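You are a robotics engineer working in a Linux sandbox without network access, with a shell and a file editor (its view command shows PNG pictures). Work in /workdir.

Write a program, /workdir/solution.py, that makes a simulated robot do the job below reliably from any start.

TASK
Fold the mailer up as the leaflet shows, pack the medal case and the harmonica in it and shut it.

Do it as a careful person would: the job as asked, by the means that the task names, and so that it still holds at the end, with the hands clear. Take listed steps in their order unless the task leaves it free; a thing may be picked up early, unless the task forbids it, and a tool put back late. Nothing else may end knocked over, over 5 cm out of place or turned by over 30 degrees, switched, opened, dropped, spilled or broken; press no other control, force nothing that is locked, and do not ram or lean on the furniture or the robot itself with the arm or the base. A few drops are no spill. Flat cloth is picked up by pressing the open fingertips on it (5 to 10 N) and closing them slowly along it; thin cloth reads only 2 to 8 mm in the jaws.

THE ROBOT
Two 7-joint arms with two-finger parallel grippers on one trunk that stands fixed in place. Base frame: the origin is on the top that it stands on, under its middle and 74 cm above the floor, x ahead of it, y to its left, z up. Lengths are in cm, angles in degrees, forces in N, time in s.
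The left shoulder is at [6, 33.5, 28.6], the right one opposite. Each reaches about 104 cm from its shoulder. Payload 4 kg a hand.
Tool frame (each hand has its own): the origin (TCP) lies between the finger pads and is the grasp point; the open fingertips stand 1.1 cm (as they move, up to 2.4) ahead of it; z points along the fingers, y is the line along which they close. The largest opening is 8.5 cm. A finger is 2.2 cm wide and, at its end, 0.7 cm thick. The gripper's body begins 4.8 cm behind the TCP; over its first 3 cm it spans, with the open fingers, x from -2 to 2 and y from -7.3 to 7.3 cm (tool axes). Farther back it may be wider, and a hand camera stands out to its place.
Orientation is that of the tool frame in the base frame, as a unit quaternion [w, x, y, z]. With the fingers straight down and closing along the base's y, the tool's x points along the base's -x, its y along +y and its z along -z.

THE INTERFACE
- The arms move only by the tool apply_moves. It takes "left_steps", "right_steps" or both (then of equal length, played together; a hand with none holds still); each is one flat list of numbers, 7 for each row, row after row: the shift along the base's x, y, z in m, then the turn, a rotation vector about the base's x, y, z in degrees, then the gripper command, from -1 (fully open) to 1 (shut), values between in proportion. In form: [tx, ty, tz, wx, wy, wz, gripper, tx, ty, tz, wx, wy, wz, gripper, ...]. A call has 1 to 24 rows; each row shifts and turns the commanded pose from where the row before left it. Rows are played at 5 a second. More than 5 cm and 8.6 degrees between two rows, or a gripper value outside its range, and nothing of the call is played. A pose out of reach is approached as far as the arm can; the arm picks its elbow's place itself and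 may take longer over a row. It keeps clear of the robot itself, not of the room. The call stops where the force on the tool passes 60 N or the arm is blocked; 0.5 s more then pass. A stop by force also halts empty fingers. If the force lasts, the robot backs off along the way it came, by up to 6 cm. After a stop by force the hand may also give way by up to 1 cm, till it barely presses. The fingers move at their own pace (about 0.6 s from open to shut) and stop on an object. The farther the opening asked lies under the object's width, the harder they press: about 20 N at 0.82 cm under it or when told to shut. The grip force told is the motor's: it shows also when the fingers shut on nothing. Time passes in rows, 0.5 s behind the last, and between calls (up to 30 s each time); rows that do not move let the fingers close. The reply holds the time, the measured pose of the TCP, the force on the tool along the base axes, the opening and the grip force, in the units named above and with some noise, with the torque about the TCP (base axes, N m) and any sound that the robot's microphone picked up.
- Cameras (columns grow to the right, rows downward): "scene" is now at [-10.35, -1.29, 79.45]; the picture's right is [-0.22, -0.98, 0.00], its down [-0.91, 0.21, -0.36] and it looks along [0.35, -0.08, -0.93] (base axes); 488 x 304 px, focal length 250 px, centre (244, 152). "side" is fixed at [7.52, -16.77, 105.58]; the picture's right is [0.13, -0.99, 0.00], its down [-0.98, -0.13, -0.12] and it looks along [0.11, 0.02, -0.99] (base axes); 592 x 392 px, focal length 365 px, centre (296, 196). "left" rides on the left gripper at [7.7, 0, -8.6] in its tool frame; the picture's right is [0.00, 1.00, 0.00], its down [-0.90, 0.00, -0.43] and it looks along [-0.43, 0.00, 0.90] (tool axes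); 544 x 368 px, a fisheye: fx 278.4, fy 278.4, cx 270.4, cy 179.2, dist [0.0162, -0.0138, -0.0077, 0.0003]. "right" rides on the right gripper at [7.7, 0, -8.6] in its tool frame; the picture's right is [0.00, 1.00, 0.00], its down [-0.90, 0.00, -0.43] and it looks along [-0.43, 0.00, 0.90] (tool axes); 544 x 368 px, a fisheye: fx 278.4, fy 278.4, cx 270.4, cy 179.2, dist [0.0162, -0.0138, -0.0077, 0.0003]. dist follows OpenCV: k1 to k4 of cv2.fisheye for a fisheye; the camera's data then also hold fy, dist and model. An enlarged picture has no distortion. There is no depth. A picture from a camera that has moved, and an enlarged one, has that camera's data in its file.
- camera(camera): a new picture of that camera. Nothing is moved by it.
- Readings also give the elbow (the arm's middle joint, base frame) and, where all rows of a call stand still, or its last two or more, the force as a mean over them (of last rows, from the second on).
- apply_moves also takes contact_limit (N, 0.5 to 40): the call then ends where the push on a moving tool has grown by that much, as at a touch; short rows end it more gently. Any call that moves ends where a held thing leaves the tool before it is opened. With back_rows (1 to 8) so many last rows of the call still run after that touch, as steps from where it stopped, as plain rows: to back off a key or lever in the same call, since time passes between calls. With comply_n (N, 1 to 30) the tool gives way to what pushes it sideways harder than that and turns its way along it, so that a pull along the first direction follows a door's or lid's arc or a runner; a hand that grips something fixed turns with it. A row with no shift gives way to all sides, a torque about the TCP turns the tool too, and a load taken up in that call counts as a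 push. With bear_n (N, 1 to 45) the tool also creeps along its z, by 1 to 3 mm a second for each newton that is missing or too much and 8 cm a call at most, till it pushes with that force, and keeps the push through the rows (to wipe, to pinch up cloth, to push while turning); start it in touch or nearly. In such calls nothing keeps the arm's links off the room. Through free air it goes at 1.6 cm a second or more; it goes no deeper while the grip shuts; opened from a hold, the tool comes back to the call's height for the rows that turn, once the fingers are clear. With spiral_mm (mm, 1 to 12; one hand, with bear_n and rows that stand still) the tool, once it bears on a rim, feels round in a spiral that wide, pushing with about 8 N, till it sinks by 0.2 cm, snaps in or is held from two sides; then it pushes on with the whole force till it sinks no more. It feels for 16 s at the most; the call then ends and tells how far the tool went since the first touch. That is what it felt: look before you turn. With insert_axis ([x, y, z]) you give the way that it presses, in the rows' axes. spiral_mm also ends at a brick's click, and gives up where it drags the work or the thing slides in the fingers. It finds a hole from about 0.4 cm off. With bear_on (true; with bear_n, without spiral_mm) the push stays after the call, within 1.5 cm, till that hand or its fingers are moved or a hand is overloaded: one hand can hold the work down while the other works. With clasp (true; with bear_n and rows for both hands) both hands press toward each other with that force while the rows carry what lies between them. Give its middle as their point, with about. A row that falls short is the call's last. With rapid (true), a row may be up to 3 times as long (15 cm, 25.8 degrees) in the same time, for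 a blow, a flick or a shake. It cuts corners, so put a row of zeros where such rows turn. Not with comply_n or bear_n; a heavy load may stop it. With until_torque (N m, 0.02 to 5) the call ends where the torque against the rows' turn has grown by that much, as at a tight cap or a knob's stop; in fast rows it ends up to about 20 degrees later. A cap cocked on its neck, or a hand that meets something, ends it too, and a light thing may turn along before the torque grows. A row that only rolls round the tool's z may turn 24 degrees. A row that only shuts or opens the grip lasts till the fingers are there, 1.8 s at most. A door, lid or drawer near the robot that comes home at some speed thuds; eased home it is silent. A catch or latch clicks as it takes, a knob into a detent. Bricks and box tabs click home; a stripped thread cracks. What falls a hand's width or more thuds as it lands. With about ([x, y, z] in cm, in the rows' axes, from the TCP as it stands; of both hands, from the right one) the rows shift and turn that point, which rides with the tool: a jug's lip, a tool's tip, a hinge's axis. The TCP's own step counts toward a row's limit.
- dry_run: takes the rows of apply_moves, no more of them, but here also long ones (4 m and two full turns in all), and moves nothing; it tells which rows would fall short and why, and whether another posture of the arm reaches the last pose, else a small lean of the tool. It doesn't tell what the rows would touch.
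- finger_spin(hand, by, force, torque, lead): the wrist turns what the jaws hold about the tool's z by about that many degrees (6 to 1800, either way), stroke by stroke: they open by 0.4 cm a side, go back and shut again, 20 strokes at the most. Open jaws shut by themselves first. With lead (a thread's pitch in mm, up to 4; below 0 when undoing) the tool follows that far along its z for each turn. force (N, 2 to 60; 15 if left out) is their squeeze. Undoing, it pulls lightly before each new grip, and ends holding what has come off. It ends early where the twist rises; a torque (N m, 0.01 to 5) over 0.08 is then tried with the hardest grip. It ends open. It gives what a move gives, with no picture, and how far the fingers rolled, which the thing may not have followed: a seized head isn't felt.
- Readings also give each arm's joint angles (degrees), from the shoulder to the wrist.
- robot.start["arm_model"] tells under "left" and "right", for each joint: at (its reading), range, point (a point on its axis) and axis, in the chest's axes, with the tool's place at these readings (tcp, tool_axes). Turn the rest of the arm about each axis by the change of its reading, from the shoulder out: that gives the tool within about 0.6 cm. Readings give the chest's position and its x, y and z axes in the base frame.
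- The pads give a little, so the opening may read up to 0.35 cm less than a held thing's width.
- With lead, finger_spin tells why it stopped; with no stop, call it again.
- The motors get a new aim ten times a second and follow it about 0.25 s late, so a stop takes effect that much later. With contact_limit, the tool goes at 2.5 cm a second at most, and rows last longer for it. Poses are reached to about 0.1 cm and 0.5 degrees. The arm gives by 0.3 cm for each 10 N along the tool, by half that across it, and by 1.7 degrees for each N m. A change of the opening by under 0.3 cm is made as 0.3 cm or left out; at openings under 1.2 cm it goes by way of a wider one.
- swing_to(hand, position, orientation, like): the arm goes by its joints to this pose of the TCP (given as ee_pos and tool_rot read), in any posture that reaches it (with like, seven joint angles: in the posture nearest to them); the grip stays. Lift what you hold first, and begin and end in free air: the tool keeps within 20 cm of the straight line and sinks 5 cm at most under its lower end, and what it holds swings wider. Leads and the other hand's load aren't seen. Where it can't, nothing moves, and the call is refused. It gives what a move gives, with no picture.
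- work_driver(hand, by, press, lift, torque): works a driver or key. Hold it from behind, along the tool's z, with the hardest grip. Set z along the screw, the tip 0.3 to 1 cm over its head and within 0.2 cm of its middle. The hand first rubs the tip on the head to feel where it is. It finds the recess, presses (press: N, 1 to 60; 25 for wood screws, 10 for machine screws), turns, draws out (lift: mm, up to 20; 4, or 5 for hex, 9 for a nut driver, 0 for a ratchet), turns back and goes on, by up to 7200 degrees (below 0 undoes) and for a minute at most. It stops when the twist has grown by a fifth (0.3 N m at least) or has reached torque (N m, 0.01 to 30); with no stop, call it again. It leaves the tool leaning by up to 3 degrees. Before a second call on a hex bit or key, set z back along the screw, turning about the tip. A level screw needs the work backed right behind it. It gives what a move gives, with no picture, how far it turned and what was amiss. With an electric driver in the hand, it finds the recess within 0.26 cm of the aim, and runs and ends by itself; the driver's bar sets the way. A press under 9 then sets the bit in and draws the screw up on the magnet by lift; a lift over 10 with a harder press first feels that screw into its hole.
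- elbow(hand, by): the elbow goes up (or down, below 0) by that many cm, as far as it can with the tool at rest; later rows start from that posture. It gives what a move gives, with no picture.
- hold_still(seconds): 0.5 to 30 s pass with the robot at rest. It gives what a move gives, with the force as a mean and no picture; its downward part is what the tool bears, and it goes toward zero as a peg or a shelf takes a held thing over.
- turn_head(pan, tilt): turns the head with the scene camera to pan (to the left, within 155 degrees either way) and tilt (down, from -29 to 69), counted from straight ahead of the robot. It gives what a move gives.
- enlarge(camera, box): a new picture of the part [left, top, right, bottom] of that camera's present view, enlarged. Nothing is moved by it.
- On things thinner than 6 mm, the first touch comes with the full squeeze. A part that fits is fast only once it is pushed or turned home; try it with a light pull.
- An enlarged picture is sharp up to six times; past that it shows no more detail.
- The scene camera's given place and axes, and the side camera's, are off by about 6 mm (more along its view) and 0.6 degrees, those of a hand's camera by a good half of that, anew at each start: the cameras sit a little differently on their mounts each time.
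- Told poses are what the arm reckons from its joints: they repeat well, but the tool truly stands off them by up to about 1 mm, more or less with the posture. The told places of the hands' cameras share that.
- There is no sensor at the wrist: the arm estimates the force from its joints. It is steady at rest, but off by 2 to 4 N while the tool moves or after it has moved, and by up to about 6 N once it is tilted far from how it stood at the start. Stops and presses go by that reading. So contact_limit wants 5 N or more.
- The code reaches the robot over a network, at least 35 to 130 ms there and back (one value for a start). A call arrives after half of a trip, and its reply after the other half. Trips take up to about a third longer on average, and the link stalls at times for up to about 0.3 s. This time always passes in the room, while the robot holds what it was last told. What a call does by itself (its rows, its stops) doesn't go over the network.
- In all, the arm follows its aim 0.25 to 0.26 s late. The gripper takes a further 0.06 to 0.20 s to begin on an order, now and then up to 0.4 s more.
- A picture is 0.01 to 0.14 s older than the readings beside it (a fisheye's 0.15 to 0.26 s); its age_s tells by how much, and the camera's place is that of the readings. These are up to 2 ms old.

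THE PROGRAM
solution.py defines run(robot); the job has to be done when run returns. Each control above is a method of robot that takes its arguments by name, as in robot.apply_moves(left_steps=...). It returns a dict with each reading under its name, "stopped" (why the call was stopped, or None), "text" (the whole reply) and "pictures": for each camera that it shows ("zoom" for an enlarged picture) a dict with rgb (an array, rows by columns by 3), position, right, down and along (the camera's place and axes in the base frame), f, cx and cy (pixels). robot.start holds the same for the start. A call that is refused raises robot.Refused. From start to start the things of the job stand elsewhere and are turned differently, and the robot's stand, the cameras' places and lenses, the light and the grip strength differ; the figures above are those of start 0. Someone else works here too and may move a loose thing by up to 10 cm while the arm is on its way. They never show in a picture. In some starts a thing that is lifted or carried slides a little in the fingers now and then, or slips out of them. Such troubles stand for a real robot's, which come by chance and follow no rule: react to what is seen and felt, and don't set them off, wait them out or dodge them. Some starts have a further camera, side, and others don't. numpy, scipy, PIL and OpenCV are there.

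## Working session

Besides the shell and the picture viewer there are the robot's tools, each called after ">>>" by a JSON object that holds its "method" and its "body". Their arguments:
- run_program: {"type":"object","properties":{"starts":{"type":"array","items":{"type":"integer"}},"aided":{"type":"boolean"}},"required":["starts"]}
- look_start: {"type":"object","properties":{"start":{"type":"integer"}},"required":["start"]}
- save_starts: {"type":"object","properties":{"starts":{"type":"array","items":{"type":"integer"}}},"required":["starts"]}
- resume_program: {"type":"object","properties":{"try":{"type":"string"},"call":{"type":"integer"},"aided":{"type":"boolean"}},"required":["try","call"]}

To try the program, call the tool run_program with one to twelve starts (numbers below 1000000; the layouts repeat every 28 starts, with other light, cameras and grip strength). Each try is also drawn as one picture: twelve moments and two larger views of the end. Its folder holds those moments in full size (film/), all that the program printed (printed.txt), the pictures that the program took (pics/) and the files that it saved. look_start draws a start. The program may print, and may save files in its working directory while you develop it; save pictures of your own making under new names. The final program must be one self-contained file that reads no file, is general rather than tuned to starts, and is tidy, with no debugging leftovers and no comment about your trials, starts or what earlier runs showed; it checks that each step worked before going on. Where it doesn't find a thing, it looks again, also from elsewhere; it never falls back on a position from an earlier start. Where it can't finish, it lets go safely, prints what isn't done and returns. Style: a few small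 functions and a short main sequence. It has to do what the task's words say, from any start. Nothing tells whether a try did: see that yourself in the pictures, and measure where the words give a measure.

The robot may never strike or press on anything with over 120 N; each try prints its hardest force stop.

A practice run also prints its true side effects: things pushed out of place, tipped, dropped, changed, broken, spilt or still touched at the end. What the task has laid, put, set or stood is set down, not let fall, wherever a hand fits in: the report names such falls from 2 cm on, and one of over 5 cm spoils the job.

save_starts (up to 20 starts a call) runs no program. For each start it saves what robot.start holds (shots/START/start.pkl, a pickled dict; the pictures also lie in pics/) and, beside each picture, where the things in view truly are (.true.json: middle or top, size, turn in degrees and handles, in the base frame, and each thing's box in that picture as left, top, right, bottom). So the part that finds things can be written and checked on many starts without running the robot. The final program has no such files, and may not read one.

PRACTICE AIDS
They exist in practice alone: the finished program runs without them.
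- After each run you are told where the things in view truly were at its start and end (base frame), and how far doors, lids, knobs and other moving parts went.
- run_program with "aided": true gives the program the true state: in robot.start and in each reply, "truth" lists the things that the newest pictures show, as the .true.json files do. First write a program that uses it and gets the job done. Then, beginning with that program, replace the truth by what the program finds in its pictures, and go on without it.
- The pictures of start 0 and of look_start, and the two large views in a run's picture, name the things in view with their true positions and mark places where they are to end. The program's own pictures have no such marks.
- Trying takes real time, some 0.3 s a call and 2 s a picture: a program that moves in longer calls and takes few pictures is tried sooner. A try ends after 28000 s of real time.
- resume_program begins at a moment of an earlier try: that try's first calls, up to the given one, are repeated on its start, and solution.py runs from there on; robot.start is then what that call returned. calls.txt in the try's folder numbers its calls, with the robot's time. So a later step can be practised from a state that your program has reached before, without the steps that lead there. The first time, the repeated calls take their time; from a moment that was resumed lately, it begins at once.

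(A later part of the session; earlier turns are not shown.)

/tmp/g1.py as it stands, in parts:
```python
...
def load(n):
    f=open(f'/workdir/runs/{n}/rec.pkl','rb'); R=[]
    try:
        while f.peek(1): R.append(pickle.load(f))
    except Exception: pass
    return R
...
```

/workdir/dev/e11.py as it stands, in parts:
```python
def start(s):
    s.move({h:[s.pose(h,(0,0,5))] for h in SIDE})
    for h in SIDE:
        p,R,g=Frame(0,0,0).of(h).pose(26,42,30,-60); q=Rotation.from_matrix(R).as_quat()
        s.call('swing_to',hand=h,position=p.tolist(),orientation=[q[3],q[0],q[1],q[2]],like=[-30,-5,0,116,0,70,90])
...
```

>>> {"method": "run_program", "body": {"starts": [1008,1009,1010,1011,1012,1013,1014,1015,1016,1017,1018,1019]}}

```text
start 1008: the program ran to its end; ended at 1519 s after 616 calls; force stops 0; side effects: none; picture: runs/131_start1008/film.png
truly, at the start (base frame, cm): mailer middle [17.3, 1.6, 0.2], turned 104.0 degrees; medal case middle [20.3, -32.7, 1.0], turned -5.0 degrees; mailer inside top [17.0, 1.5, 0.3], turned 104.0 degrees; harmonica middle [0.8, 17.5, 1.0], turned 19.0 degrees; mailer front wall middle [25.8, 3.8, 0.2], turned to 0.0 degrees (shut 90.0, open 0.0); mailer left front ear middle [28.6, -7.3, 0.2], turned to -0.0 degrees (shut 90.0, open 0.0); mailer left inner wall middle [22.2, -17.2, 0.2], turned to 0.0 degrees (shut 90.0, open 0.0); mailer right front ear middle [22.9, 14.9, 0.2], turned to -0.0 degrees (shut 90.0, open 0.0); mailer left wall top middle [21.3, -13.8, 0.2], turned to 0.0 degrees (shut 90.0, open 0.0); mailer left outer wall middle [20.5, -10.5, 0.2], turned to -0.0 degrees (shut 90.0, open 0.0); mailer right outer wall middle [14.2, 13.7, 0.2], turned to -0.0 degrees (shut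 90.0, open 0.0)
truly, at the end (base frame, cm): mailer middle [21.8, -0.1, 0.2], turned -90.0 degrees; medal case middle [22.4, -0.4, 1.3], turned 0.0 degrees; mailer inside top [22.2, -0.1, 0.3], turned -90.0 degrees; harmonica middle [20.2, -0.4, 3.2], turned 90.0 degrees; fan vane middle [-6.5, -71.3, 3.0], turned 90.0 degrees; fan vane middle [-6.5, -83.7, 3.0], turned -90.0 degrees; fan vane middle [-13.5, -71.3, 3.0], turned 90.0 degrees; vane holder middle [-13.5, -77.5, 1.3], turned 90.0 degrees; fan vane middle [-13.5, -83.7, 3.0], turned -90.0 degrees; fan vane middle [-20.5, -71.3, 3.0], turned 90.0 degrees; fan vane middle [-20.5, -83.7, 3.0], turned -90.0 degrees
truly, parts that move: mailer front wall turns from 90 (shut) to 0 (open) degrees: 0 at the start, 0 to 145.1 on the way, 89.4 at the end; mailer left front ear turns from 90 (shut) to 0 (open) degrees: -0 at the start, -19.7 to 164.8 on the way, 89.5 at the end; mailer left inner wall turns from 90 (shut) to 0 (open) degrees: 0 at the start, 0 to 107.8 on the way, 97.9 at the end; mailer right front ear turns from 90 (shut) to 0 (open) degrees: -0 at the start, -19.7 to 157.1 on the way, 89.5 at the end; mailer left wall top turns from 90 (shut) to 0 (open) degrees: 0 at the start, -2.1 to 98.5 on the way, 81.4 at the end; mailer left outer wall turns from 90 (shut) to 0 (open) degrees: -0 at the start, -0.1 to 90.6 on the way, 89.6 at the end; mailer right outer wall turns from 90 (shut) to 0 (open) degrees: -0 at the start, -0.1 to 90.5 on the way, 89.6 at the end; mailer left back ear turns from 90 (shut) to 0 (open) degrees: 0 at the start, -23.1 to 167.2 on the way, 89.5 at the end

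start 1009: the program ran to its end; ended at 1254 s after 481 calls; force stops 0; side effects: none; picture: runs/131_start1009/film.png
truly, at the start (base frame, cm): mailer middle [19.0, 13.7, 0.2], turned 81.0 degrees; medal case middle [16.7, -23.8, 1.0], turned 47.0 degrees; mailer inside top [18.6, 13.8, 0.3], turned 81.0 degrees; harmonica middle [21.8, 47.4, 1.0], turned 9.0 degrees; mailer left front ear middle [25.7, 1.0, 0.2], turned to -0.0 degrees (shut 90.0, open 0.0); mailer front wall middle [27.6, 12.3, 0.2], turned to 0.0 degrees (shut 90.0, open 0.0); mailer left outer wall middle [17.0, 1.4, 0.2], turned to -0.0 degrees (shut 90.0, open 0.0); mailer left wall top middle [16.4, -2.1, 0.2], turned to 0.0 degrees (shut 90.0, open 0.0); mailer left inner wall middle [15.9, -5.5, 0.2], turned to 0.0 degrees (shut 90.0, open 0.0); mailer right front ear middle [29.3, 23.7, 0.2], turned to -0.0 degrees (shut 90.0, open 0.0); mailer left back ear middle [8.6, 3.7, 0.2], turned to 0.0 degrees (shut 90.0, open 0.0); mailer right outer wall middle [20.9, 26.0, 0.2], turned to -0.0 degrees (shut 90.0, open 0.0); mailer back wall middle [10.2, 15.1, 0.2], turned to -0.0 degrees (shut 90.0, open 0.0); mailer right wall top middle [21.5, 29.5, 0.2], turned to 0.0 degrees (shut 90.0, open 0.0); mailer right inner wall middle [22.0, 32.9, 0.2], turned to 0.0 degrees (shut 90.0, open 0.0); mailer right back ear middle [12.2, 26.4, 0.2], turned to 0.0 degrees (shut 90.0, open 0.0)
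truly, at the end (base frame, cm): mailer middle [21.9, -0.2, 0.2], turned -90.0 degrees; medal case middle [22.3, -0.4, 1.3], turned 179.0 degrees; mailer inside top [22.3, -0.2, 0.3], turned -90.0 degrees; harmonica middle [19.8, 0.2, 3.2], turned -90.0 degrees; fan vane middle [-1.5, -68.7, 3.0], turned -90.0 degrees; fan vane middle [-1.5, -56.3, 3.0], turned 90.0 degrees; fan vane middle [-8.5, -68.7, 3.0], turned -90.0 degrees; vane holder middle [-8.5, -62.5, 1.3], turned 90.0 degrees; fan vane middle [-8.5, -56.3, 3.0], turned 90.0 degrees; fan vane middle [-15.5, -68.7, 3.0], turned -90.0 degrees; pyramid base middle [-6.0, -90.0, 1.1], turned 90.0 degrees; fan vane middle [-15.5, -56.3, 3.0], turned 90.0 degrees
truly, parts that move: mailer left front ear turns from 90 (shut) to 0 (open) degrees: -0 at the start, -20 to 164 on the way, 89.5 at the end; mailer front wall turns from 90 (shut) to 0 (open) degrees: 0 at the start, 0 to 145.2 on the way, 89.4 at the end; mailer left outer wall turns from 90 (shut) to 0 (open) degrees: -0 at the start, -0.1 to 90.5 on the way, 89.6 at the end; mailer left wall top turns from 90 (shut) to 0 (open) degrees: 0 at the start, -2.5 to 97.5 on the way, 84.6 at the end; mailer left inner wall turns from 90 (shut) to 0 (open) degrees: 0 at the start, 0 to 101 on the way, 94.7 at the end; mailer right front ear turns from 90 (shut) to 0 (open) degrees: -0 at the start, -20 to 155.1 on the way, 89.5 at the end; mailer left back ear turns from 90 (shut) to 0 (open) degrees: 0 at the start, -23.8 to 164 on the way, 89.5 at the end; mailer right outer wall turns from 90 (shut) to 0 (open) degrees: -0 at the start, -0.1 to 90.5 on the way, 89.6 at the end

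start 1010: the program ran to its end; ended at 1775 s after 668 calls; force stops 0; side effects: none; picture: runs/131_start1010/film.png
truly, at the start (base frame, cm): mailer middle [10.0, -15.2, 0.2], turned -81.0 degrees; medal case middle [23.0, 13.0, 1.0], turned 61.0 degrees; mailer inside top [10.4, -15.1, 0.3], turned -81.0 degrees; harmonica middle [20.6, -46.7, 1.0], turned -51.0 degrees; mailer tuck flap middle [35.4, -11.2, 0.2], turned to -0.0 degrees (shut 90.0, open 0.0); mailer left lid wing middle [25.6, -2.1, 0.2], turned to 0.0 degrees (shut 90.0, open 0.0); mailer lid middle [27.2, -12.5, 0.2], turned to -0.0 degrees (shut 90.0, open 0.0); mailer leaflet middle [47.4, 19.2, 13.3], turned -94.0 degrees; mailer right lid wing middle [28.9, -22.9, 0.2], turned to 0.0 degrees (shut 90.0, open 0.0); mailer back wall middle [18.7, -13.8, 0.2], turned to -0.0 degrees (shut 90.0, open 0.0); mailer left back ear middle [16.7, -2.5, 0.2], turned to 0.0 degrees (shut 90.0, open 0.0); dock leaflet middle [51.9, -35.0, 13.3], turned 90.0 degrees; mailer right back ear middle [20.3, -25.2, 0.2], turned to 0.0 degrees (shut 90.0, open 0.0); mailer left outer wall middle [8.0, -2.9, 0.2], turned to -0.0 degrees (shut 90.0, open 0.0); mailer left wall top middle [7.5, 0.6, 0.2], turned to 0.0 degrees (shut 90.0, open 0.0); desktop drive middle [74.0, -46.0, 8.4], turned 180.0 degrees
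truly, at the end (base frame, cm): mailer middle [21.7, -0.1, 0.2], turned -91.0 degrees; medal case middle [21.7, -0.2, 1.3], turned 180.0 degrees; mailer inside top [22.1, -0.1, 0.3], turned -91.0 degrees; harmonica middle [19.9, -0.3, 3.2], turned 89.0 degrees; fan vane middle [31.5, 68.7, 3.0], turned 90.0 degrees; fan vane middle [31.5, 56.3, 3.0], turned -90.0 degrees; fan vane middle [38.5, 68.7, 3.0], turned 90.0 degrees; vane holder middle [38.5, 62.5, 1.3], turned -90.0 degrees; fan vane middle [38.5, 56.3, 3.0], turned -90.0 degrees; fan vane middle [45.5, 68.7, 3.0], turned 90.0 degrees; pyramid base middle [36.0, 90.0, 1.1], turned -90.0 degrees; fan vane middle [45.5, 56.3, 3.0], turned -90.0 degrees
truly, parts that move: mailer tuck flap turns from 90 (shut) to 0 (open) degrees: -0 at the start, -0 to 114 on the way, 88.1 at the end; mailer left lid wing turns from 90 (shut) to 0 (open) degrees: 0 at the start, -13.1 to 172 on the way, 103.3 at the end; mailer lid turns from 90 (shut) to 0 (open) degrees: -0 at the start, -3.8 to 91.5 on the way, 91.5 at the end; mailer right lid wing turns from 90 (shut) to 0 (open) degrees: 0 at the start, 0 to 172 on the way, 103 at the end; mailer back wall turns from 90 (shut) to 0 (open) degrees: -0 at the start, -0.1 to 146.5 on the way, 90.9 at the end; mailer left back ear turns from 90 (shut) to 0 (open) degrees: 0 at the start, -24.2 to 164.9 on the way, 89.5 at the end; mailer right back ear turns from 90 (shut) to 0 (open) degrees: 0 at the start, -24.2 to 158.2 on the way, 89.5 at the end; mailer left outer wall turns from 90 (shut) to 0 (open) degrees: -0 at the start, -0.6 to 90.5 on the way, 89.6 at the end

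start 1011: the program ran to its end; ended at 1638 s after 622 calls; force stops 0; side effects: none; picture: runs/131_start1011/film.png
truly, at the start (base frame, cm): mailer middle [11.8, -15.7, 0.2], turned -87.0 degrees; medal case middle [18.3, 22.0, 1.0], turned 78.0 degrees; mailer inside top [12.2, -15.7, 0.3], turned -87.0 degrees; harmonica middle [25.2, -42.7, 1.0], turned -44.0 degrees; wiping dock middle [71.0, -13.0, 3.1], turned 90.0 degrees; mailer tuck flap middle [37.5, -14.2, 0.2], turned to -0.0 degrees (shut 90.0, open 0.0); dock leaflet middle [51.9, -35.0, 13.3], turned 90.0 degrees; laptop drive middle [71.0, 11.0, 6.0], turned 0.0 degrees; mailer leaflet middle [46.0, 18.8, 13.3], turned -94.0 degrees; mailer lid middle [29.2, -14.7, 0.2], turned to -0.0 degrees (shut 90.0, open 0.0); mailer left lid wing middle [28.6, -4.2, 0.2], turned to 0.0 degrees (shut 90.0, open 0.0); laptop drive middle [71.0, 17.0, 6.0], turned 180.0 degrees; mailer right lid wing middle [29.9, -25.2, 0.2], turned to 0.0 degrees (shut 90.0, open 0.0); memory stick middle [80.0, 9.5, 4.6], turned 180.0 degrees; desktop drive middle [74.0, -46.0, 8.4], turned 180.0 degrees; desktop drive middle [74.0, -39.0, 8.4], turned 0.0 degrees
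truly, at the end (base frame, cm): mailer middle [21.8, -0.1, 0.2], turned -91.0 degrees; medal case middle [22.1, -0.3, 1.3], turned -1.0 degrees; mailer inside top [22.2, -0.1, 0.3], turned -91.0 degrees; harmonica middle [20.3, 0.2, 3.2], turned 90.0 degrees; fan vane middle [31.5, 68.7, 3.0], turned 90.0 degrees; fan vane middle [31.5, 56.3, 3.0], turned -90.0 degrees; fan vane middle [38.5, 68.7, 3.0], turned 90.0 degrees; vane holder middle [38.5, 62.5, 1.3], turned -90.0 degrees; fan vane middle [38.5, 56.3, 3.0], turned -90.0 degrees; fan vane middle [45.5, 68.7, 3.0], turned 90.0 degrees; pyramid base middle [36.0, 90.0, 1.1], turned -90.0 degrees; fan vane middle [45.5, 56.3, 3.0], turned -90.0 degrees
truly, parts that move: mailer tuck flap turns from 90 (shut) to 0 (open) degrees: -0 at the start, -0 to 113.7 on the way, 88.1 at the end; mailer lid turns from 90 (shut) to 0 (open) degrees: -0 at the start, -4.4 to 91.5 on the way, 91.5 at the end; mailer left lid wing turns from 90 (shut) to 0 (open) degrees: 0 at the start, -15.5 to 172 on the way, 103.3 at the end; mailer right lid wing turns from 90 (shut) to 0 (open) degrees: 0 at the start, 0 to 172 on the way, 103 at the end; mailer right inner wall turns from 90 (shut) to 0 (open) degrees: 0 at the start, 0 to 106.7 on the way, 90 at the end; mailer right wall top turns from 90 (shut) to 0 (open) degrees: 0 at the start, -2.1 to 97.7 on the way, 89.4 at the end; mailer left inner wall turns from 90 (shut) to 0 (open) degrees: 0 at the start, 0 to 100.5 on the way, 96.4 at the end; mailer left wall top turns from 90 (shut) to 0 (open) degrees: 0 at the start, -2.1 to 98.1 on the way, 82.9 at the end

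start 1012: the program ran to its end; ended at 1388 s after 539 calls; force stops 0; side effects: none; picture: runs/131_start1012/film.png
truly, at the start (base frame, cm): mailer middle [20.7, 21.7, 0.2], turned 75.0 degrees; medal case middle [20.5, -15.5, 1.0], turned 160.0 degrees; mailer inside top [20.3, 21.8, 0.3], turned 75.0 degrees; harmonica middle [25.4, 52.5, 1.0], turned -23.0 degrees; mailer left front ear middle [26.2, 8.4, 0.2], turned to -0.0 degrees (shut 90.0, open 0.0); mailer front wall middle [29.2, 19.5, 0.2], turned to 0.0 degrees (shut 90.0, open 0.0); mailer left outer wall middle [17.5, 9.6, 0.2], turned to -0.0 degrees (shut 90.0, open 0.0); mailer left wall top middle [16.6, 6.3, 0.2], turned to 0.0 degrees (shut 90.0, open 0.0); mailer left inner wall middle [15.8, 3.0, 0.2], turned to 0.0 degrees (shut 90.0, open 0.0); mailer right inner wall middle [25.5, 40.5, 0.2], turned to 0.0 degrees (shut 90.0, open 0.0); mailer right wall top middle [24.7, 37.2, 0.2], turned to 0.0 degrees (shut 90.0, open 0.0); mailer right front ear middle [31.9, 30.7, 0.2], turned to -0.0 degrees (shut 90.0, open 0.0); mailer right outer wall middle [23.8, 33.8, 0.2], turned to -0.0 degrees (shut 90.0, open 0.0); mailer left back ear middle [9.4, 12.8, 0.2], turned to 0.0 degrees (shut 90.0, open 0.0); mailer right back ear middle [15.2, 35.0, 0.2], turned to 0.0 degrees (shut 90.0, open 0.0); mailer back wall middle [12.1, 24.0, 0.2], turned to -0.0 degrees (shut 90.0, open 0.0)
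truly, at the end (base frame, cm): mailer middle [21.6, 0.1, 0.2], turned -90.0 degrees; medal case middle [21.9, 0.6, 1.3], turned -180.0 degrees; mailer inside top [22.0, 0.1, 0.3], turned -90.0 degrees; harmonica middle [19.2, 0.3, 3.2], turned 90.0 degrees; fan vane middle [-1.5, -58.7, 3.0], turned -90.0 degrees; fan vane middle [-8.5, -58.7, 3.0], turned -90.0 degrees; pyramid base middle [-6.0, -80.0, 1.1], turned 90.0 degrees; fan vane middle [-1.5, -46.3, 3.0], turned 90.0 degrees; vane holder middle [-8.5, -52.5, 1.3], turned 90.0 degrees; fan vane middle [-15.5, -58.7, 3.0], turned -90.0 degrees; fan vane middle [-8.5, -46.3, 3.0], turned 90.0 degrees; fan vane middle [-15.5, -46.3, 3.0], turned 90.0 degrees
truly, parts that move: mailer left front ear turns from 90 (shut) to 0 (open) degrees: -0 at the start, -19.9 to 165.8 on the way, 89.5 at the end; mailer front wall turns from 90 (shut) to 0 (open) degrees: 0 at the start, 0 to 145.2 on the way, 89.4 at the end; mailer left outer wall turns from 90 (shut) to 0 (open) degrees: -0 at the start, -0.1 to 90.5 on the way, 89.6 at the end; mailer left wall top turns from 90 (shut) to 0 (open) degrees: 0 at the start, -2.2 to 98.8 on the way, 83.9 at the end; mailer left inner wall turns from 90 (shut) to 0 (open) degrees: 0 at the start, 0 to 107.2 on the way, 95.4 at the end; mailer right inner wall turns from 90 (shut) to 0 (open) degrees: 0 at the start, -0.1 to 110.5 on the way, 91 at the end; mailer right wall top turns from 90 (shut) to 0 (open) degrees: 0 at the start, -1.9 to 98.3 on the way, 88.3 at the end; mailer right front ear turns from 90 (shut) to 0 (open) degrees: -0 at the start, -19.9 to 158.7 on the way, 89.5 at the end

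start 1013: the program ran to its end; ended at 21 s after 7 calls; force stops 0; side effects: none; picture: runs/131_start1013/film.png
truly, at the start (base frame, cm): mailer middle [20.1, 17.4, 0.2], turned 117.0 degrees; medal case middle [21.8, -9.5, 1.0], turned 7.0 degrees; mailer inside top [19.8, 17.2, 0.3], turned 117.0 degrees; harmonica middle [20.6, 52.8, 1.0], turned -167.0 degrees; mailer left front ear middle [33.0, 11.0, 0.2], turned to -0.0 degrees (shut 90.0, open 0.0); mailer left inner wall middle [28.8, 0.0, 0.2], turned to 0.0 degrees (shut 90.0, open 0.0); mailer left wall top middle [27.3, 3.1, 0.2], turned to 0.0 degrees (shut 90.0, open 0.0); mailer left outer wall middle [25.7, 6.2, 0.2], turned to -0.0 degrees (shut 90.0, open 0.0); mailer front wall middle [28.0, 21.3, 0.2], turned to 0.0 degrees (shut 90.0, open 0.0); mailer left back ear middle [17.5, 3.2, 0.2], turned to 0.0 degrees (shut 90.0, open 0.0); mailer right front ear middle [22.7, 31.5, 0.2], turned to -0.0 degrees (shut 90.0, open 0.0); mailer back wall middle [12.2, 13.4, 0.2], turned to -0.0 degrees (shut 90.0, open 0.0); mailer right outer wall middle [14.5, 28.6, 0.2], turned to -0.0 degrees (shut 90.0, open 0.0); mailer left lid wing middle [9.2, 0.1, 0.2], turned to 0.0 degrees (shut 90.0, open 0.0)
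truly, at the end (base frame, cm): mailer middle [20.1, 17.4, 0.2], turned 117.0 degrees; medal case middle [21.8, -9.5, 1.0], turned 7.0 degrees; mailer inside top [19.8, 17.2, 0.3], turned 117.0 degrees; harmonica middle [20.6, 52.8, 1.0], turned -167.0 degrees; mailer left front ear middle [33.0, 11.0, 0.2], turned to -0.0 degrees (shut 90.0, open 0.0)
truly, parts that move: mailer left front ear turns from 90 (shut) to 0 (open) degrees: -0 at the start, -0 to -0 on the way, -0 at the end; mailer left inner wall turns from 90 (shut) to 0 (open) degrees: 0 at the start, 0 to 0 on the way, 0 at the end; mailer left wall top turns from 90 (shut) to 0 (open) degrees: 0 at the start, 0 to 0 on the way, 0 at the end; mailer left outer wall turns from 90 (shut) to 0 (open) degrees: -0 at the start, -0 to -0 on the way, -0 at the end; mailer front wall turns from 90 (shut) to 0 (open) degrees: 0 at the start, 0 to 0 on the way, 0 at the end; mailer left back ear turns from 90 (shut) to 0 (open) degrees: 0 at the start, 0 to 0 on the way, 0 at the end; mailer right front ear turns from 90 (shut) to 0 (open) degrees: -0 at the start, -0 to -0 on the way, -0 at the end; mailer back wall turns from 90 (shut) to 0 (open) degrees: -0 at the start, -0 to -0 on the way, -0 at the end
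The mailer is not packed and shut: it found no way there; nothing moved.

start 1014: the program ran to its end; ended at 1389 s after 513 calls; force stops 0; side effects: kb box on the floor; picture: runs/131_start1014/film.png
truly, at the start (base frame, cm): mailer middle [22.7, 19.9, 0.2], turned 55.0 degrees; medal case middle [7.3, -11.1, 1.0], turned -136.0 degrees; mailer inside top [22.3, 20.1, 0.3], turned 55.0 degrees; harmonica middle [1.6, 55.7, 1.0], turned -98.0 degrees; mailer front wall middle [29.8, 14.8, 0.2], turned to 0.0 degrees (shut 90.0, open 0.0); mailer right front ear middle [36.4, 24.3, 0.2], turned to -0.0 degrees (shut 90.0, open 0.0); mailer left front ear middle [23.2, 5.5, 0.2], turned to -0.0 degrees (shut 90.0, open 0.0); mailer right inner wall middle [33.8, 35.7, 0.2], turned to 0.0 degrees (shut 90.0, open 0.0); mailer right outer wall middle [29.9, 30.1, 0.2], turned to -0.0 degrees (shut 90.0, open 0.0); mailer right wall top middle [31.9, 32.9, 0.2], turned to 0.0 degrees (shut 90.0, open 0.0); mailer left outer wall middle [15.5, 9.6, 0.2], turned to -0.0 degrees (shut 90.0, open 0.0); mailer right back ear middle [22.2, 34.2, 0.2], turned to 0.0 degrees (shut 90.0, open 0.0); mailer left wall top middle [13.5, 6.8, 0.2], turned to 0.0 degrees (shut 90.0, open 0.0); mailer left inner wall middle [11.5, 4.0, 0.2], turned to 0.0 degrees (shut 90.0, open 0.0); mailer back wall middle [15.5, 24.9, 0.2], turned to -0.0 degrees (shut 90.0, open 0.0); mailer right lid wing middle [14.4, 38.5, 0.2], turned to 0.0 degrees (shut 90.0, open 0.0)
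truly, at the end (base frame, cm): mailer middle [54.7, -54.6, -68.2], turned -55.0 degrees; medal case middle [49.5, -56.5, -72.7], turned 24.0 degrees; harmonica middle [-12.8, -9.4, 1.0], turned 156.0 degrees; fan vane middle [-1.5, -58.7, 3.0], turned -90.0 degrees; fan vane middle [-8.5, -58.7, 3.0], turned -90.0 degrees; pyramid base middle [-6.0, -80.0, 1.1], turned 90.0 degrees; fan vane middle [-1.5, -46.3, 3.0], turned 90.0 degrees; vane holder middle [-8.5, -52.5, 1.3], turned 90.0 degrees
truly, parts that move: mailer front wall turns from 90 (shut) to 0 (open) degrees: 0 at the start, 0 to 143.9 on the way, 90.5 at the end; mailer right front ear turns from 90 (shut) to 0 (open) degrees: -0 at the start, -16.7 to 156 on the way, 89.5 at the end; mailer left front ear turns from 90 (shut) to 0 (open) degrees: -0 at the start, -16.7 to 165.8 on the way, 89.5 at the end; mailer right inner wall turns from 90 (shut) to 0 (open) degrees: 0 at the start, -0.1 to 107.2 on the way, 85.4 at the end; mailer right outer wall turns from 90 (shut) to 0 (open) degrees: -0 at the start, -0.1 to 90.5 on the way, 89.6 at the end; mailer right wall top turns from 90 (shut) to 0 (open) degrees: 0 at the start, -2 to 97.4 on the way, 94.9 at the end; mailer left outer wall turns from 90 (shut) to 0 (open) degrees: -0 at the start, -0.1 to 90.6 on the way, 89.6 at the end; mailer right back ear turns from 90 (shut) to 0 (open) degrees: 0 at the start, -24.7 to 156.7 on the way, 89.5 at the end
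The mailer is not packed and shut: the mailer is not seen.

start 1015: the program ran to its end; ended at 1249 s after 494 calls; force stops 0; side effects: none; picture: runs/131_start1015/film.png
truly, at the start (base frame, cm): mailer middle [16.1, 9.1, 0.2], turned 120.0 degrees; medal case middle [15.1, -19.7, 1.0], turned -43.0 degrees; mailer inside top [15.8, 8.9, 0.3], turned 120.0 degrees; harmonica middle [23.0, 50.6, 1.0], turned -155.0 degrees; mailer left front ear middle [29.4, 3.4, 0.2], turned to -0.0 degrees (shut 90.0, open 0.0); mailer front wall middle [23.8, 13.4, 0.2], turned to 0.0 degrees (shut 90.0, open 0.0); mailer left outer wall middle [22.3, -1.8, 0.2], turned to -0.0 degrees (shut 90.0, open 0.0); mailer left wall top middle [24.1, -4.8, 0.2], turned to 0.0 degrees (shut 90.0, open 0.0); mailer left inner wall middle [25.8, -7.8, 0.2], turned to 0.0 degrees (shut 90.0, open 0.0); mailer left back ear middle [14.3, -5.2, 0.2], turned to 0.0 degrees (shut 90.0, open 0.0); mailer right front ear middle [18.0, 23.3, 0.2], turned to -0.0 degrees (shut 90.0, open 0.0); mailer back wall middle [8.5, 4.7, 0.2], turned to -0.0 degrees (shut 90.0, open 0.0); mailer right outer wall middle [9.9, 19.9, 0.2], turned to -0.0 degrees (shut 90.0, open 0.0)
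truly, at the end (base frame, cm): mailer middle [21.6, 0.1, 0.2], turned -90.0 degrees; medal case middle [21.6, -0.1, 1.3], turned 0.0 degrees; mailer inside top [22.0, 0.1, 0.3], turned -90.0 degrees; harmonica middle [19.8, 0.6, 3.2], turned 91.0 degrees; fan vane middle [-1.5, -68.7, 3.0], turned -90.0 degrees; fan vane middle [-1.5, -56.3, 3.0], turned 90.0 degrees; fan vane middle [-8.5, -68.7, 3.0], turned -90.0 degrees; vane holder middle [-8.5, -62.5, 1.3], turned 90.0 degrees; fan vane middle [-8.5, -56.3, 3.0], turned 90.0 degrees; fan vane middle [-15.5, -68.7, 3.0], turned -90.0 degrees; pyramid base middle [-6.0, -90.0, 1.1], turned 90.0 degrees; fan vane middle [-15.5, -56.3, 3.0], turned 90.0 degrees
truly, parts that move: mailer left front ear turns from 90 (shut) to 0 (open) degrees: -0 at the start, -19.8 to 163.4 on the way, 89.5 at the end; mailer front wall turns from 90 (shut) to 0 (open) degrees: 0 at the start, 0 to 145.2 on the way, 89.4 at the end; mailer left outer wall turns from 90 (shut) to 0 (open) degrees: -0 at the start, -0.1 to 90.6 on the way, 89.6 at the end; mailer left wall top turns from 90 (shut) to 0 (open) degrees: 0 at the start, -2.3 to 98.6 on the way, 82.5 at the end; mailer left inner wall turns from 90 (shut) to 0 (open) degrees: 0 at the start, 0 to 109.4 on the way, 96.7 at the end; mailer left back ear turns from 90 (shut) to 0 (open) degrees: 0 at the start, -22.4 to 167.6 on the way, 89.5 at the end; mailer right front ear turns from 90 (shut) to 0 (open) degrees: -0 at the start, -19.8 to 156.3 on the way, 89.5 at the end; mailer back wall turns from 90 (shut) to 0 (open) degrees: -0 at the start, -0 to 145.8 on the way, 90.9 at the end

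start 1016: the program ran to its end; ended at 1285 s after 481 calls; force stops 0; side effects: none; picture: runs/131_start1016/film.png
truly, at the start (base frame, cm): mailer middle [15.8, -5.2, 0.2], turned 56.0 degrees; medal case middle [24.4, -39.1, 1.0], turned -22.0 degrees; mailer inside top [15.5, -5.0, 0.3], turned 56.0 degrees; harmonica middle [20.5, 23.6, 1.0], turned 38.0 degrees; mailer right front ear middle [29.5, -0.6, 0.2], turned to -0.0 degrees (shut 90.0, open 0.0); mailer right inner wall middle [26.8, 10.8, 0.2], turned to 0.0 degrees (shut 90.0, open 0.0); mailer right wall top middle [24.9, 8.0, 0.2], turned to 0.0 degrees (shut 90.0, open 0.0); mailer right outer wall middle [22.9, 5.1, 0.2], turned to -0.0 degrees (shut 90.0, open 0.0); mailer front wall middle [23.0, -10.2, 0.2], turned to 0.0 degrees (shut 90.0, open 0.0); mailer right back ear middle [15.2, 9.2, 0.2], turned to 0.0 degrees (shut 90.0, open 0.0); mailer back wall middle [8.5, -0.2, 0.2], turned to -0.0 degrees (shut 90.0, open 0.0); mailer left front ear middle [16.4, -19.6, 0.2], turned to -0.0 degrees (shut 90.0, open 0.0); mailer right lid wing middle [7.4, 13.4, 0.2], turned to 0.0 degrees (shut 90.0, open 0.0)
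truly, at the end (base frame, cm): mailer middle [21.9, 0.2, 0.2], turned -89.0 degrees; medal case middle [21.9, -0.2, 1.3], turned -179.0 degrees; mailer inside top [22.3, 0.2, 0.3], turned -89.0 degrees; harmonica middle [19.5, 0.1, 3.2], turned -88.0 degrees; fan vane middle [-1.5, -76.3, 3.0], turned 90.0 degrees; fan vane middle [-8.5, -76.3, 3.0], turned 90.0 degrees; fan vane middle [-1.5, -88.7, 3.0], turned -90.0 degrees; vane holder middle [-8.5, -82.5, 1.3], turned 90.0 degrees; fan vane middle [-8.5, -88.7, 3.0], turned -90.0 degrees; fan vane middle [-15.5, -76.3, 3.0], turned 90.0 degrees; fan vane middle [-15.5, -88.7, 3.0], turned -90.0 degrees
truly, parts that move: mailer right front ear turns from 90 (shut) to 0 (open) degrees: -0 at the start, -19.8 to 156.1 on the way, 89.5 at the end; mailer right inner wall turns from 90 (shut) to 0 (open) degrees: 0 at the start, 0 to 109.5 on the way, 94.4 at the end; mailer right wall top turns from 90 (shut) to 0 (open) degrees: 0 at the start, -2.3 to 97.8 on the way, 84.9 at the end; mailer right outer wall turns from 90 (shut) to 0 (open) degrees: -0 at the start, -0.1 to 90.5 on the way, 89.6 at the end; mailer front wall turns from 90 (shut) to 0 (open) degrees: 0 at the start, 0 to 145.2 on the way, 89.4 at the end; mailer right back ear turns from 90 (shut) to 0 (open) degrees: 0 at the start, -23 to 157.6 on the way, 89.5 at the end; mailer back wall turns from 90 (shut) to 0 (open) degrees: -0 at the start, -0 to 146 on the way, 90.9 at the end; mailer left front ear turns from 90 (shut) to 0 (open) degrees: -0 at the start, -19.8 to 164.6 on the way, 89.5 at the end

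start 1017: the program ran to its end; ended at 902 s after 344 calls; force stops 0; side effects: none; picture: runs/131_start1017/film.png
truly, at the start (base frame, cm): mailer middle [13.6, -1.1, 0.2], turned -99.0 degrees; medal case middle [18.5, 29.3, 1.0], turned 4.0 degrees; mailer inside top [14.0, -1.2, 0.3], turned -99.0 degrees; harmonica middle [16.6, -34.7, 1.0], turned -72.0 degrees; dock leaflet middle [51.9, -25.0, 13.3], turned 90.0 degrees; desktop drive middle [74.0, -29.0, 8.4], turned 0.0 degrees; desktop drive middle [74.0, -36.0, 8.4], turned 180.0 degrees; mailer leaflet middle [44.5, 22.6, 13.3], turned -70.0 degrees; drive holder middle [74.0, -32.5, 1.5], turned 90.0 degrees; mailer left lid wing middle [32.5, 6.4, 0.2], turned to 0.0 degrees (shut 90.0, open 0.0); mailer tuck flap middle [39.0, -5.3, 0.2], turned to -0.0 degrees (shut 90.0, open 0.0); mailer lid middle [30.8, -4.0, 0.2], turned to -0.0 degrees (shut 90.0, open 0.0); mailer left back ear middle [24.0, 8.8, 0.2], turned to 0.0 degrees (shut 90.0, open 0.0); laptop drive middle [71.0, 21.0, 6.0], turned 0.0 degrees; wiping dock middle [71.0, -3.0, 3.1], turned 90.0 degrees; laptop drive middle [71.0, 27.0, 6.0], turned 180.0 degrees
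truly, at the end (base frame, cm): mailer middle [28.8, 1.0, 0.2], turned -90.0 degrees; medal case middle [23.6, 43.8, 1.0], turned 30.0 degrees; mailer inside top [29.2, 1.0, 0.3], turned -90.0 degrees; harmonica middle [11.9, 52.0, 1.0], turned -59.0 degrees; fan vane middle [31.5, 66.3, 3.0], turned -90.0 degrees; fan vane middle [31.5, 78.7, 3.0], turned 90.0 degrees; fan vane middle [38.5, 66.3, 3.0], turned -90.0 degrees; fan vane middle [38.5, 78.7, 3.0], turned 90.0 degrees; vane holder middle [38.5, 72.5, 1.3], turned -90.0 degrees; fan vane middle [45.5, 66.3, 3.0], turned -90.0 degrees
truly, parts that move: mailer left lid wing turns from 90 (shut) to 0 (open) degrees: 0 at the start, -14.1 to 3.4 on the way, -1.1 at the end; mailer tuck flap turns from 90 (shut) to 0 (open) degrees: -0 at the start, -0 to 45 on the way, 19.9 at the end; mailer lid turns from 90 (shut) to 0 (open) degrees: -0 at the start, -0.6 to 13.3 on the way, -0.3 at the end; mailer left back ear turns from 90 (shut) to 0 (open) degrees: 0 at the start, 0 to 1.4 on the way, 0.8 at the end; mailer left inner wall turns from 90 (shut) to 0 (open) degrees: 0 at the start, 0 to 1.4 on the way, 0.2 at the end; mailer left wall top turns from 90 (shut) to 0 (open) degrees: 0 at the start, -1.1 to 0.2 on the way, 0.1 at the end; mailer left outer wall turns from 90 (shut) to 0 (open) degrees: -0 at the start, -2 to 0.3 on the way, -0 at the end; mailer left front ear turns from 90 (shut) to 0 (open) degrees: -0 at the start, -0 to 0.4 on the way, 0.3 at the end
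The mailer is not packed and shut: the blank cannot be taken by its front wall.

start 1018: the program ran to its end; ended at 1410 s after 622 calls; force stops 1, the hardest at 60 N; side effects: none; picture: runs/131_start1018/film.png
truly, at the start (base frame, cm): mailer middle [16.3, 2.0, 0.2], turned 103.0 degrees; medal case middle [19.6, -37.5, 1.0], turned -43.0 degrees; mailer inside top [15.9, 1.9, 0.3], turned 103.0 degrees; harmonica middle [1.7, 24.1, 1.0], turned 167.0 degrees; mailer right front ear middle [22.1, 15.2, 0.2], turned to -0.0 degrees (shut 90.0, open 0.0); mailer front wall middle [24.8, 4.0, 0.2], turned to 0.0 degrees (shut 90.0, open 0.0); mailer left front ear middle [27.4, -7.2, 0.2], turned to -0.0 degrees (shut 90.0, open 0.0); mailer left inner wall middle [20.7, -16.9, 0.2], turned to 0.0 degrees (shut 90.0, open 0.0); mailer left wall top middle [19.9, -13.6, 0.2], turned to 0.0 degrees (shut 90.0, open 0.0); mailer left outer wall middle [19.1, -10.2, 0.2], turned to -0.0 degrees (shut 90.0, open 0.0); mailer right outer wall middle [13.4, 14.2, 0.2], turned to -0.0 degrees (shut 90.0, open 0.0); mailer right wall top middle [12.6, 17.6, 0.2], turned to 0.0 degrees (shut 90.0, open 0.0)
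truly, at the end (base frame, cm): mailer middle [21.9, 0.1, 0.2], turned -90.0 degrees; medal case middle [22.1, 0.4, 1.3], turned -180.0 degrees; mailer inside top [22.3, 0.1, 0.3], turned -90.0 degrees; harmonica middle [19.9, 0.0, 3.2], turned -90.0 degrees; fan vane middle [-6.5, -71.3, 3.0], turned 90.0 degrees; fan vane middle [-6.5, -83.7, 3.0], turned -90.0 degrees; fan vane middle [-13.5, -71.3, 3.0], turned 90.0 degrees; vane holder middle [-13.5, -77.5, 1.3], turned 90.0 degrees; fan vane middle [-13.5, -83.7, 3.0], turned -90.0 degrees; fan vane middle [-20.5, -71.3, 3.0], turned 90.0 degrees; fan vane middle [-20.5, -83.7, 3.0], turned -90.0 degrees
truly, parts that move: mailer right front ear turns from 90 (shut) to 0 (open) degrees: -0 at the start, -14.9 to 156.5 on the way, 89.5 at the end; mailer front wall turns from 90 (shut) to 0 (open) degrees: 0 at the start, 0 to 143.5 on the way, 89.4 at the end; mailer left front ear turns from 90 (shut) to 0 (open) degrees: -0 at the start, -14.9 to 162.9 on the way, 89.5 at the end; mailer left inner wall turns from 90 (shut) to 0 (open) degrees: 0 at the start, -0.1 to 100.5 on the way, 95.8 at the end; mailer left wall top turns from 90 (shut) to 0 (open) degrees: 0 at the start, -1.9 to 98.5 on the way, 83.5 at the end; mailer left outer wall turns from 90 (shut) to 0 (open) degrees: -0 at the start, -0.1 to 90.5 on the way, 89.6 at the end; mailer right outer wall turns from 90 (shut) to 0 (open) degrees: -0 at the start, -0.3 to 90.5 on the way, 89.6 at the end; mailer right wall top turns from 90 (shut) to 0 (open) degrees: 0 at the start, -1.8 to 97.4 on the way, 86.9 at the end

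start 1019: the program ran to its end; ended at 1812 s after 649 calls; force stops 0; side effects: none; picture: runs/131_start1019/film.png
truly, at the start (base frame, cm): mailer middle [13.1, -11.4, 0.2], turned -83.0 degrees; medal case middle [10.9, 16.7, 1.0], turned -35.0 degrees; mailer inside top [13.5, -11.4, 0.3], turned -83.0 degrees; harmonica middle [4.9, -48.4, 1.0], turned 44.0 degrees; dock leaflet middle [51.9, -35.0, 13.3], turned 90.0 degrees; mailer tuck flap middle [38.6, -8.2, 0.2], turned to -0.0 degrees (shut 90.0, open 0.0); mailer leaflet middle [47.2, 14.8, 13.3], turned -75.0 degrees; mailer lid middle [30.4, -9.2, 0.2], turned to -0.0 degrees (shut 90.0, open 0.0); mailer left lid wing middle [29.1, 1.2, 0.2], turned to 0.0 degrees (shut 90.0, open 0.0); desktop drive middle [74.0, -46.0, 8.4], turned 180.0 degrees; mailer right lid wing middle [31.7, -19.7, 0.2], turned to 0.0 degrees (shut 90.0, open 0.0); mailer back wall middle [21.8, -10.3, 0.2], turned to -0.0 degrees (shut 90.0, open 0.0); desktop drive middle [74.0, -39.0, 8.4], turned 0.0 degrees; mailer left back ear middle [20.2, 1.1, 0.2], turned to 0.0 degrees (shut 90.0, open 0.0); mailer right back ear middle [23.1, -21.7, 0.2], turned to 0.0 degrees (shut 90.0, open 0.0); drive holder middle [74.0, -42.5, 1.5], turned 90.0 degrees
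truly, at the end (base frame, cm): mailer middle [21.8, 0.0, 0.2], turned -89.0 degrees; medal case middle [21.9, 0.0, 1.3], turned -179.0 degrees; mailer inside top [22.2, 0.0, 0.3], turned -89.0 degrees; harmonica middle [20.0, -0.5, 3.2], turned -89.0 degrees; fan vane middle [31.5, 68.7, 3.0], turned 90.0 degrees; fan vane middle [31.5, 56.3, 3.0], turned -90.0 degrees; fan vane middle [38.5, 68.7, 3.0], turned 90.0 degrees; vane holder middle [38.5, 62.5, 1.3], turned -90.0 degrees; fan vane middle [38.5, 56.3, 3.0], turned -90.0 degrees; fan vane middle [45.5, 68.7, 3.0], turned 90.0 degrees; pyramid base middle [36.0, 90.0, 1.1], turned -90.0 degrees; fan vane middle [45.5, 56.3, 3.0], turned -90.0 degrees
truly, parts that move: mailer tuck flap turns from 90 (shut) to 0 (open) degrees: -0 at the start, -0 to 110.7 on the way, 88.1 at the end; mailer lid turns from 90 (shut) to 0 (open) degrees: -0 at the start, -3.7 to 91.5 on the way, 91.5 at the end; mailer left lid wing turns from 90 (shut) to 0 (open) degrees: 0 at the start, -16.8 to 172 on the way, 103.3 at the end; mailer right lid wing turns from 90 (shut) to 0 (open) degrees: 0 at the start, 0 to 172 on the way, 103 at the end; mailer back wall turns from 90 (shut) to 0 (open) degrees: -0 at the start, -0.1 to 147 on the way, 90.9 at the end; mailer left back ear turns from 90 (shut) to 0 (open) degrees: 0 at the start, -25.7 to 167.6 on the way, 89.5 at the end; mailer right back ear turns from 90 (shut) to 0 (open) degrees: 0 at the start, -25.7 to 158.8 on the way, 89.5 at the end; mailer right inner wall turns from 90 (shut) to 0 (open) degrees: 0 at the start, 0 to 109.9 on the way, 90.7 at the end
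```

```bash
cd /workdir; for d in runs/*_start10[01]?; do echo "$d: $(cat $d/printed.txt | head -3)"; done
```

```text
runs/131_start1008: 
runs/131_start1009: 
runs/131_start1010: 
runs/131_start1011: 
runs/131_start1012: 
runs/131_start1013: The mailer is not packed and shut: it found no way there; nothing moved.
runs/131_start1014: The mailer is not packed and shut: the mailer is not seen.
runs/131_start1015: 
runs/131_start1016: 
runs/131_start1017: The mailer is not packed and shut: the blank cannot be taken by its front wall.
runs/131_start1018: 
runs/131_start1019: 
```

```bash
cd /workdir; cat runs/131_start1013/calls.txt; ls runs/131_start1013 runs/131_start1013/pics; awk '{printf "%s:%s:%s ",$1,$2,substr($4,1,4)}' runs/131_start1014/calls.txt | tail -c 2600; echo; ls runs/131_start1014/pics | grep png | tail -50 | tr '\n' ' '; echo;  ls runs/131_start1017/pics | grep png | tail -40 | tr '\n' ' '; python3 - <<'E'
import pickle
s=pickle.load(open('/workdir/shots/5/start.pkl','rb'))
print({k:v for k,v in s.items() if 'ee_pos' in k or 'angles' in k})
E
```

```text
1 1.6 s apply_moves
2 11.5 s swing_to
3 12.7 s apply_moves
4 18.1 s apply_moves
5 19.2 s apply_moves
6 20.9 s apply_moves
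runs/131_start1013:
calls.txt
film
film.png
pics
printed.txt
solution.py

runs/131_start1013/pics:
000_left.json
000_left.png
000_right.json
000_right.png
000_scene.json
000_scene.png
000_side.json
000_side.png
:appl 351:968.1:appl 352:970.1:appl 353:971.6:appl 354:971.8:enla 355:980.3:appl 356:981.5:appl 357:982.5:elbo 358:987.9:appl 359:989.2:appl 360:990.3:hold 361:990.5:enla 362:995.3:appl 363:997.9:elbo 364:999.5:appl 365:1000.6:hold 366:1001.6:appl 367:1002.8:hold 368:1002.9:came 369:1005.3:appl 370:1007.8:appl 371:1009.8:appl 372:1011.5:appl 373:1016.7:appl 374:1017.6:elbo 375:1021.2:appl 376:1021.5:enla 377:1024.8:enla 378:1025.6:enla 379:1029.1:dry_ 380:1031.3:appl 381:1033.1:elbo 382:1036.5:appl 383:1037.7:hold 384:1037.8:came 385:1039.5:appl 386:1041.1:appl 387:1042.8:appl 388:1044.2:appl 389:1044.4:enla 390:1052.0:appl 391:1052.9:elbo 392:1055.8:appl 393:1057.0:hold 394:1058.2:appl 395:1062.2:appl 396:1063.1:elbo 397:1066.0:appl 398:1066.2:enla 399:1069.5:enla 400:1070.5:came 401:1076.0:appl 402:1076.8:appl 403:1078.0:hold 404:1078.1:came 405:1084.1:appl 406:1084.9:appl 407:1086.0:hold 408:1086.2:came 409:1091.6:appl 410:1092.8:hold 411:1092.9:came 412:1098.4:appl 413:1099.6:hold 414:1099.7:came 415:1099.9:came 416:1108.9:enla 417:1117.7:dry_ 418:1118.0:dry_ 419:1122.6:appl 420:1123.5:elbo 421:1126.9:appl 422:1127.8:elbo 423:1130.7:appl 424:1131.8:hold 425:1132.0:came 426:1133.8:appl 427:1135.6:appl 428:1137.3:appl 429:1138.7:appl 430:1143.0:appl 431:1143.9:elbo 432:1146.5:appl 433:1147.5:elbo 434:1150.7:appl 435:1151.8:hold 436:1152.9:appl 437:1154.9:appl 438:1156.8:appl 439:1158.2:appl 440:1159.4:hold 441:1159.5:came 442:1162.9:appl 443:1163.9:elbo 444:1166.3:appl 445:1166.5:dry_ 446:1169.2:appl 447:1170.2:elbo 448:1172.8:appl 449:1174.0:hold 450:1174.1:came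 451:1175.7:appl 452:1177.4:appl 453:1179.0:appl 454:1180.3:appl 455:1180.5:enla 456:1191.6:enla 457:1202.5:came 458:1211.1:enla 459:1216.9:enla 460:1227.3:appl 461:1228.2:elbo 462:1230.9:appl 463:1232.0:hold 464:1233.0:elbo 465:1236.3:appl 466:1237.2:elbo 467:1239.2:appl 468:1240.4:hold 469:1241.3:elbo 470:1247.9:appl 471:1248.9:elbo 472:1252.6:appl 473:1253.7:hold 474:1253.9:enla 475:1258.1:enla 476:1267.8:appl 477:1269.0:hold 478:1269.9:elbo 479:1272.7:appl 480:1273.9:hold 481:1274.8:elbo 482:1282.8:appl 483:1285.3:appl 484:1286.2:elbo 485:1293.1:appl 486:1296.0:appl 487:1297.1:hold 488:1298.9:appl 489:1300.0:hold 490:1300.2:came 491:1302.6:appl 492:1304.0:appl 493:1305.7:appl 494:1307.1:appl 495:1315.8:appl 496:1316.7:elbo 497:1319.2:appl 498:1320.2:elbo 499:1322.9:appl 500:1323.8:elbo 501:1333.3:swin 502:1334.5:appl 503:1335.5:elbo 504:1337.4:appl 505:1337.6:enla 506:1344.5:enla 507:1351.6:came 508:1361.0:enla 509:1368.0:enla 510:1376.3:appl 511:1381.8:appl 512:1383.4:appl 513:1388.9:appl 
235_zoom.png 248_zoom.png 249_zoom.png 286_zoom.png 292_zoom.png 298_zoom.png 301_zoom.png 304_zoom.png 317_zoom.png 318_zoom.png 331_zoom.png 332_zoom.png 345_zoom.png 346_zoom.png 384_zoom.png 393_zoom.png 399_left.png 404_zoom.png 411_zoom.png 419_left.png 427_zoom.png 428_zoom.png 429_zoom.png 435_left.png 440_zoom.png 450_zoom.png 451_zoom.png 452_scene.png 456_left.png 460_right.png 463_left.png 466_right.png 467_scene.png 468_zoom.png 477_right.png 494_right.png 503_right.png 508_zoom.png 509_zoom.png 510_scene.png 511_zoom.png 512_zoom.png 527_zoom.png 528_zoom.png 544_right.png 560_zoom.png 561_zoom.png 562_scene.png 563_zoom.png 564_zoom.png 
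135_zoom.png 147_zoom.png 159_zoom.png 160_zoom.png 168_zoom.png 175_zoom.png 183_zoom.png 189_zoom.png 202_zoom.png 208_zoom.png 220_zoom.png 221_zoom.png 238_zoom.png 239_zoom.png 244_zoom.png 257_zoom.png 258_zoom.png 259_scene.png 264_zoom.png 277_zoom.png 288_zoom.png 289_zoom.png 295_left.png 300_left.png 308_right.png 314_right.png 318_zoom.png 319_zoom.png 320_zoom.png 325_zoom.png 337_zoom.png 343_zoom.png 344_zoom.png 349_zoom.png 361_zoom.png 366_zoom.png 367_zoom.png 373_zoom.png 384_zoom.png 390_zoom.png {'left_ee_pos': [45.1, 60.29, 26.49], 'left_joint angles': [-23.4, 25.0, 17.7, 83.0, -7.6, 73.1, -138.2], 'right_ee_pos': [37.14, 6.22, 32.37], 'right_joint angles': [52.2, 26.4, 1.6, 69.0, -0.8, 84.6, 129.2]}
```

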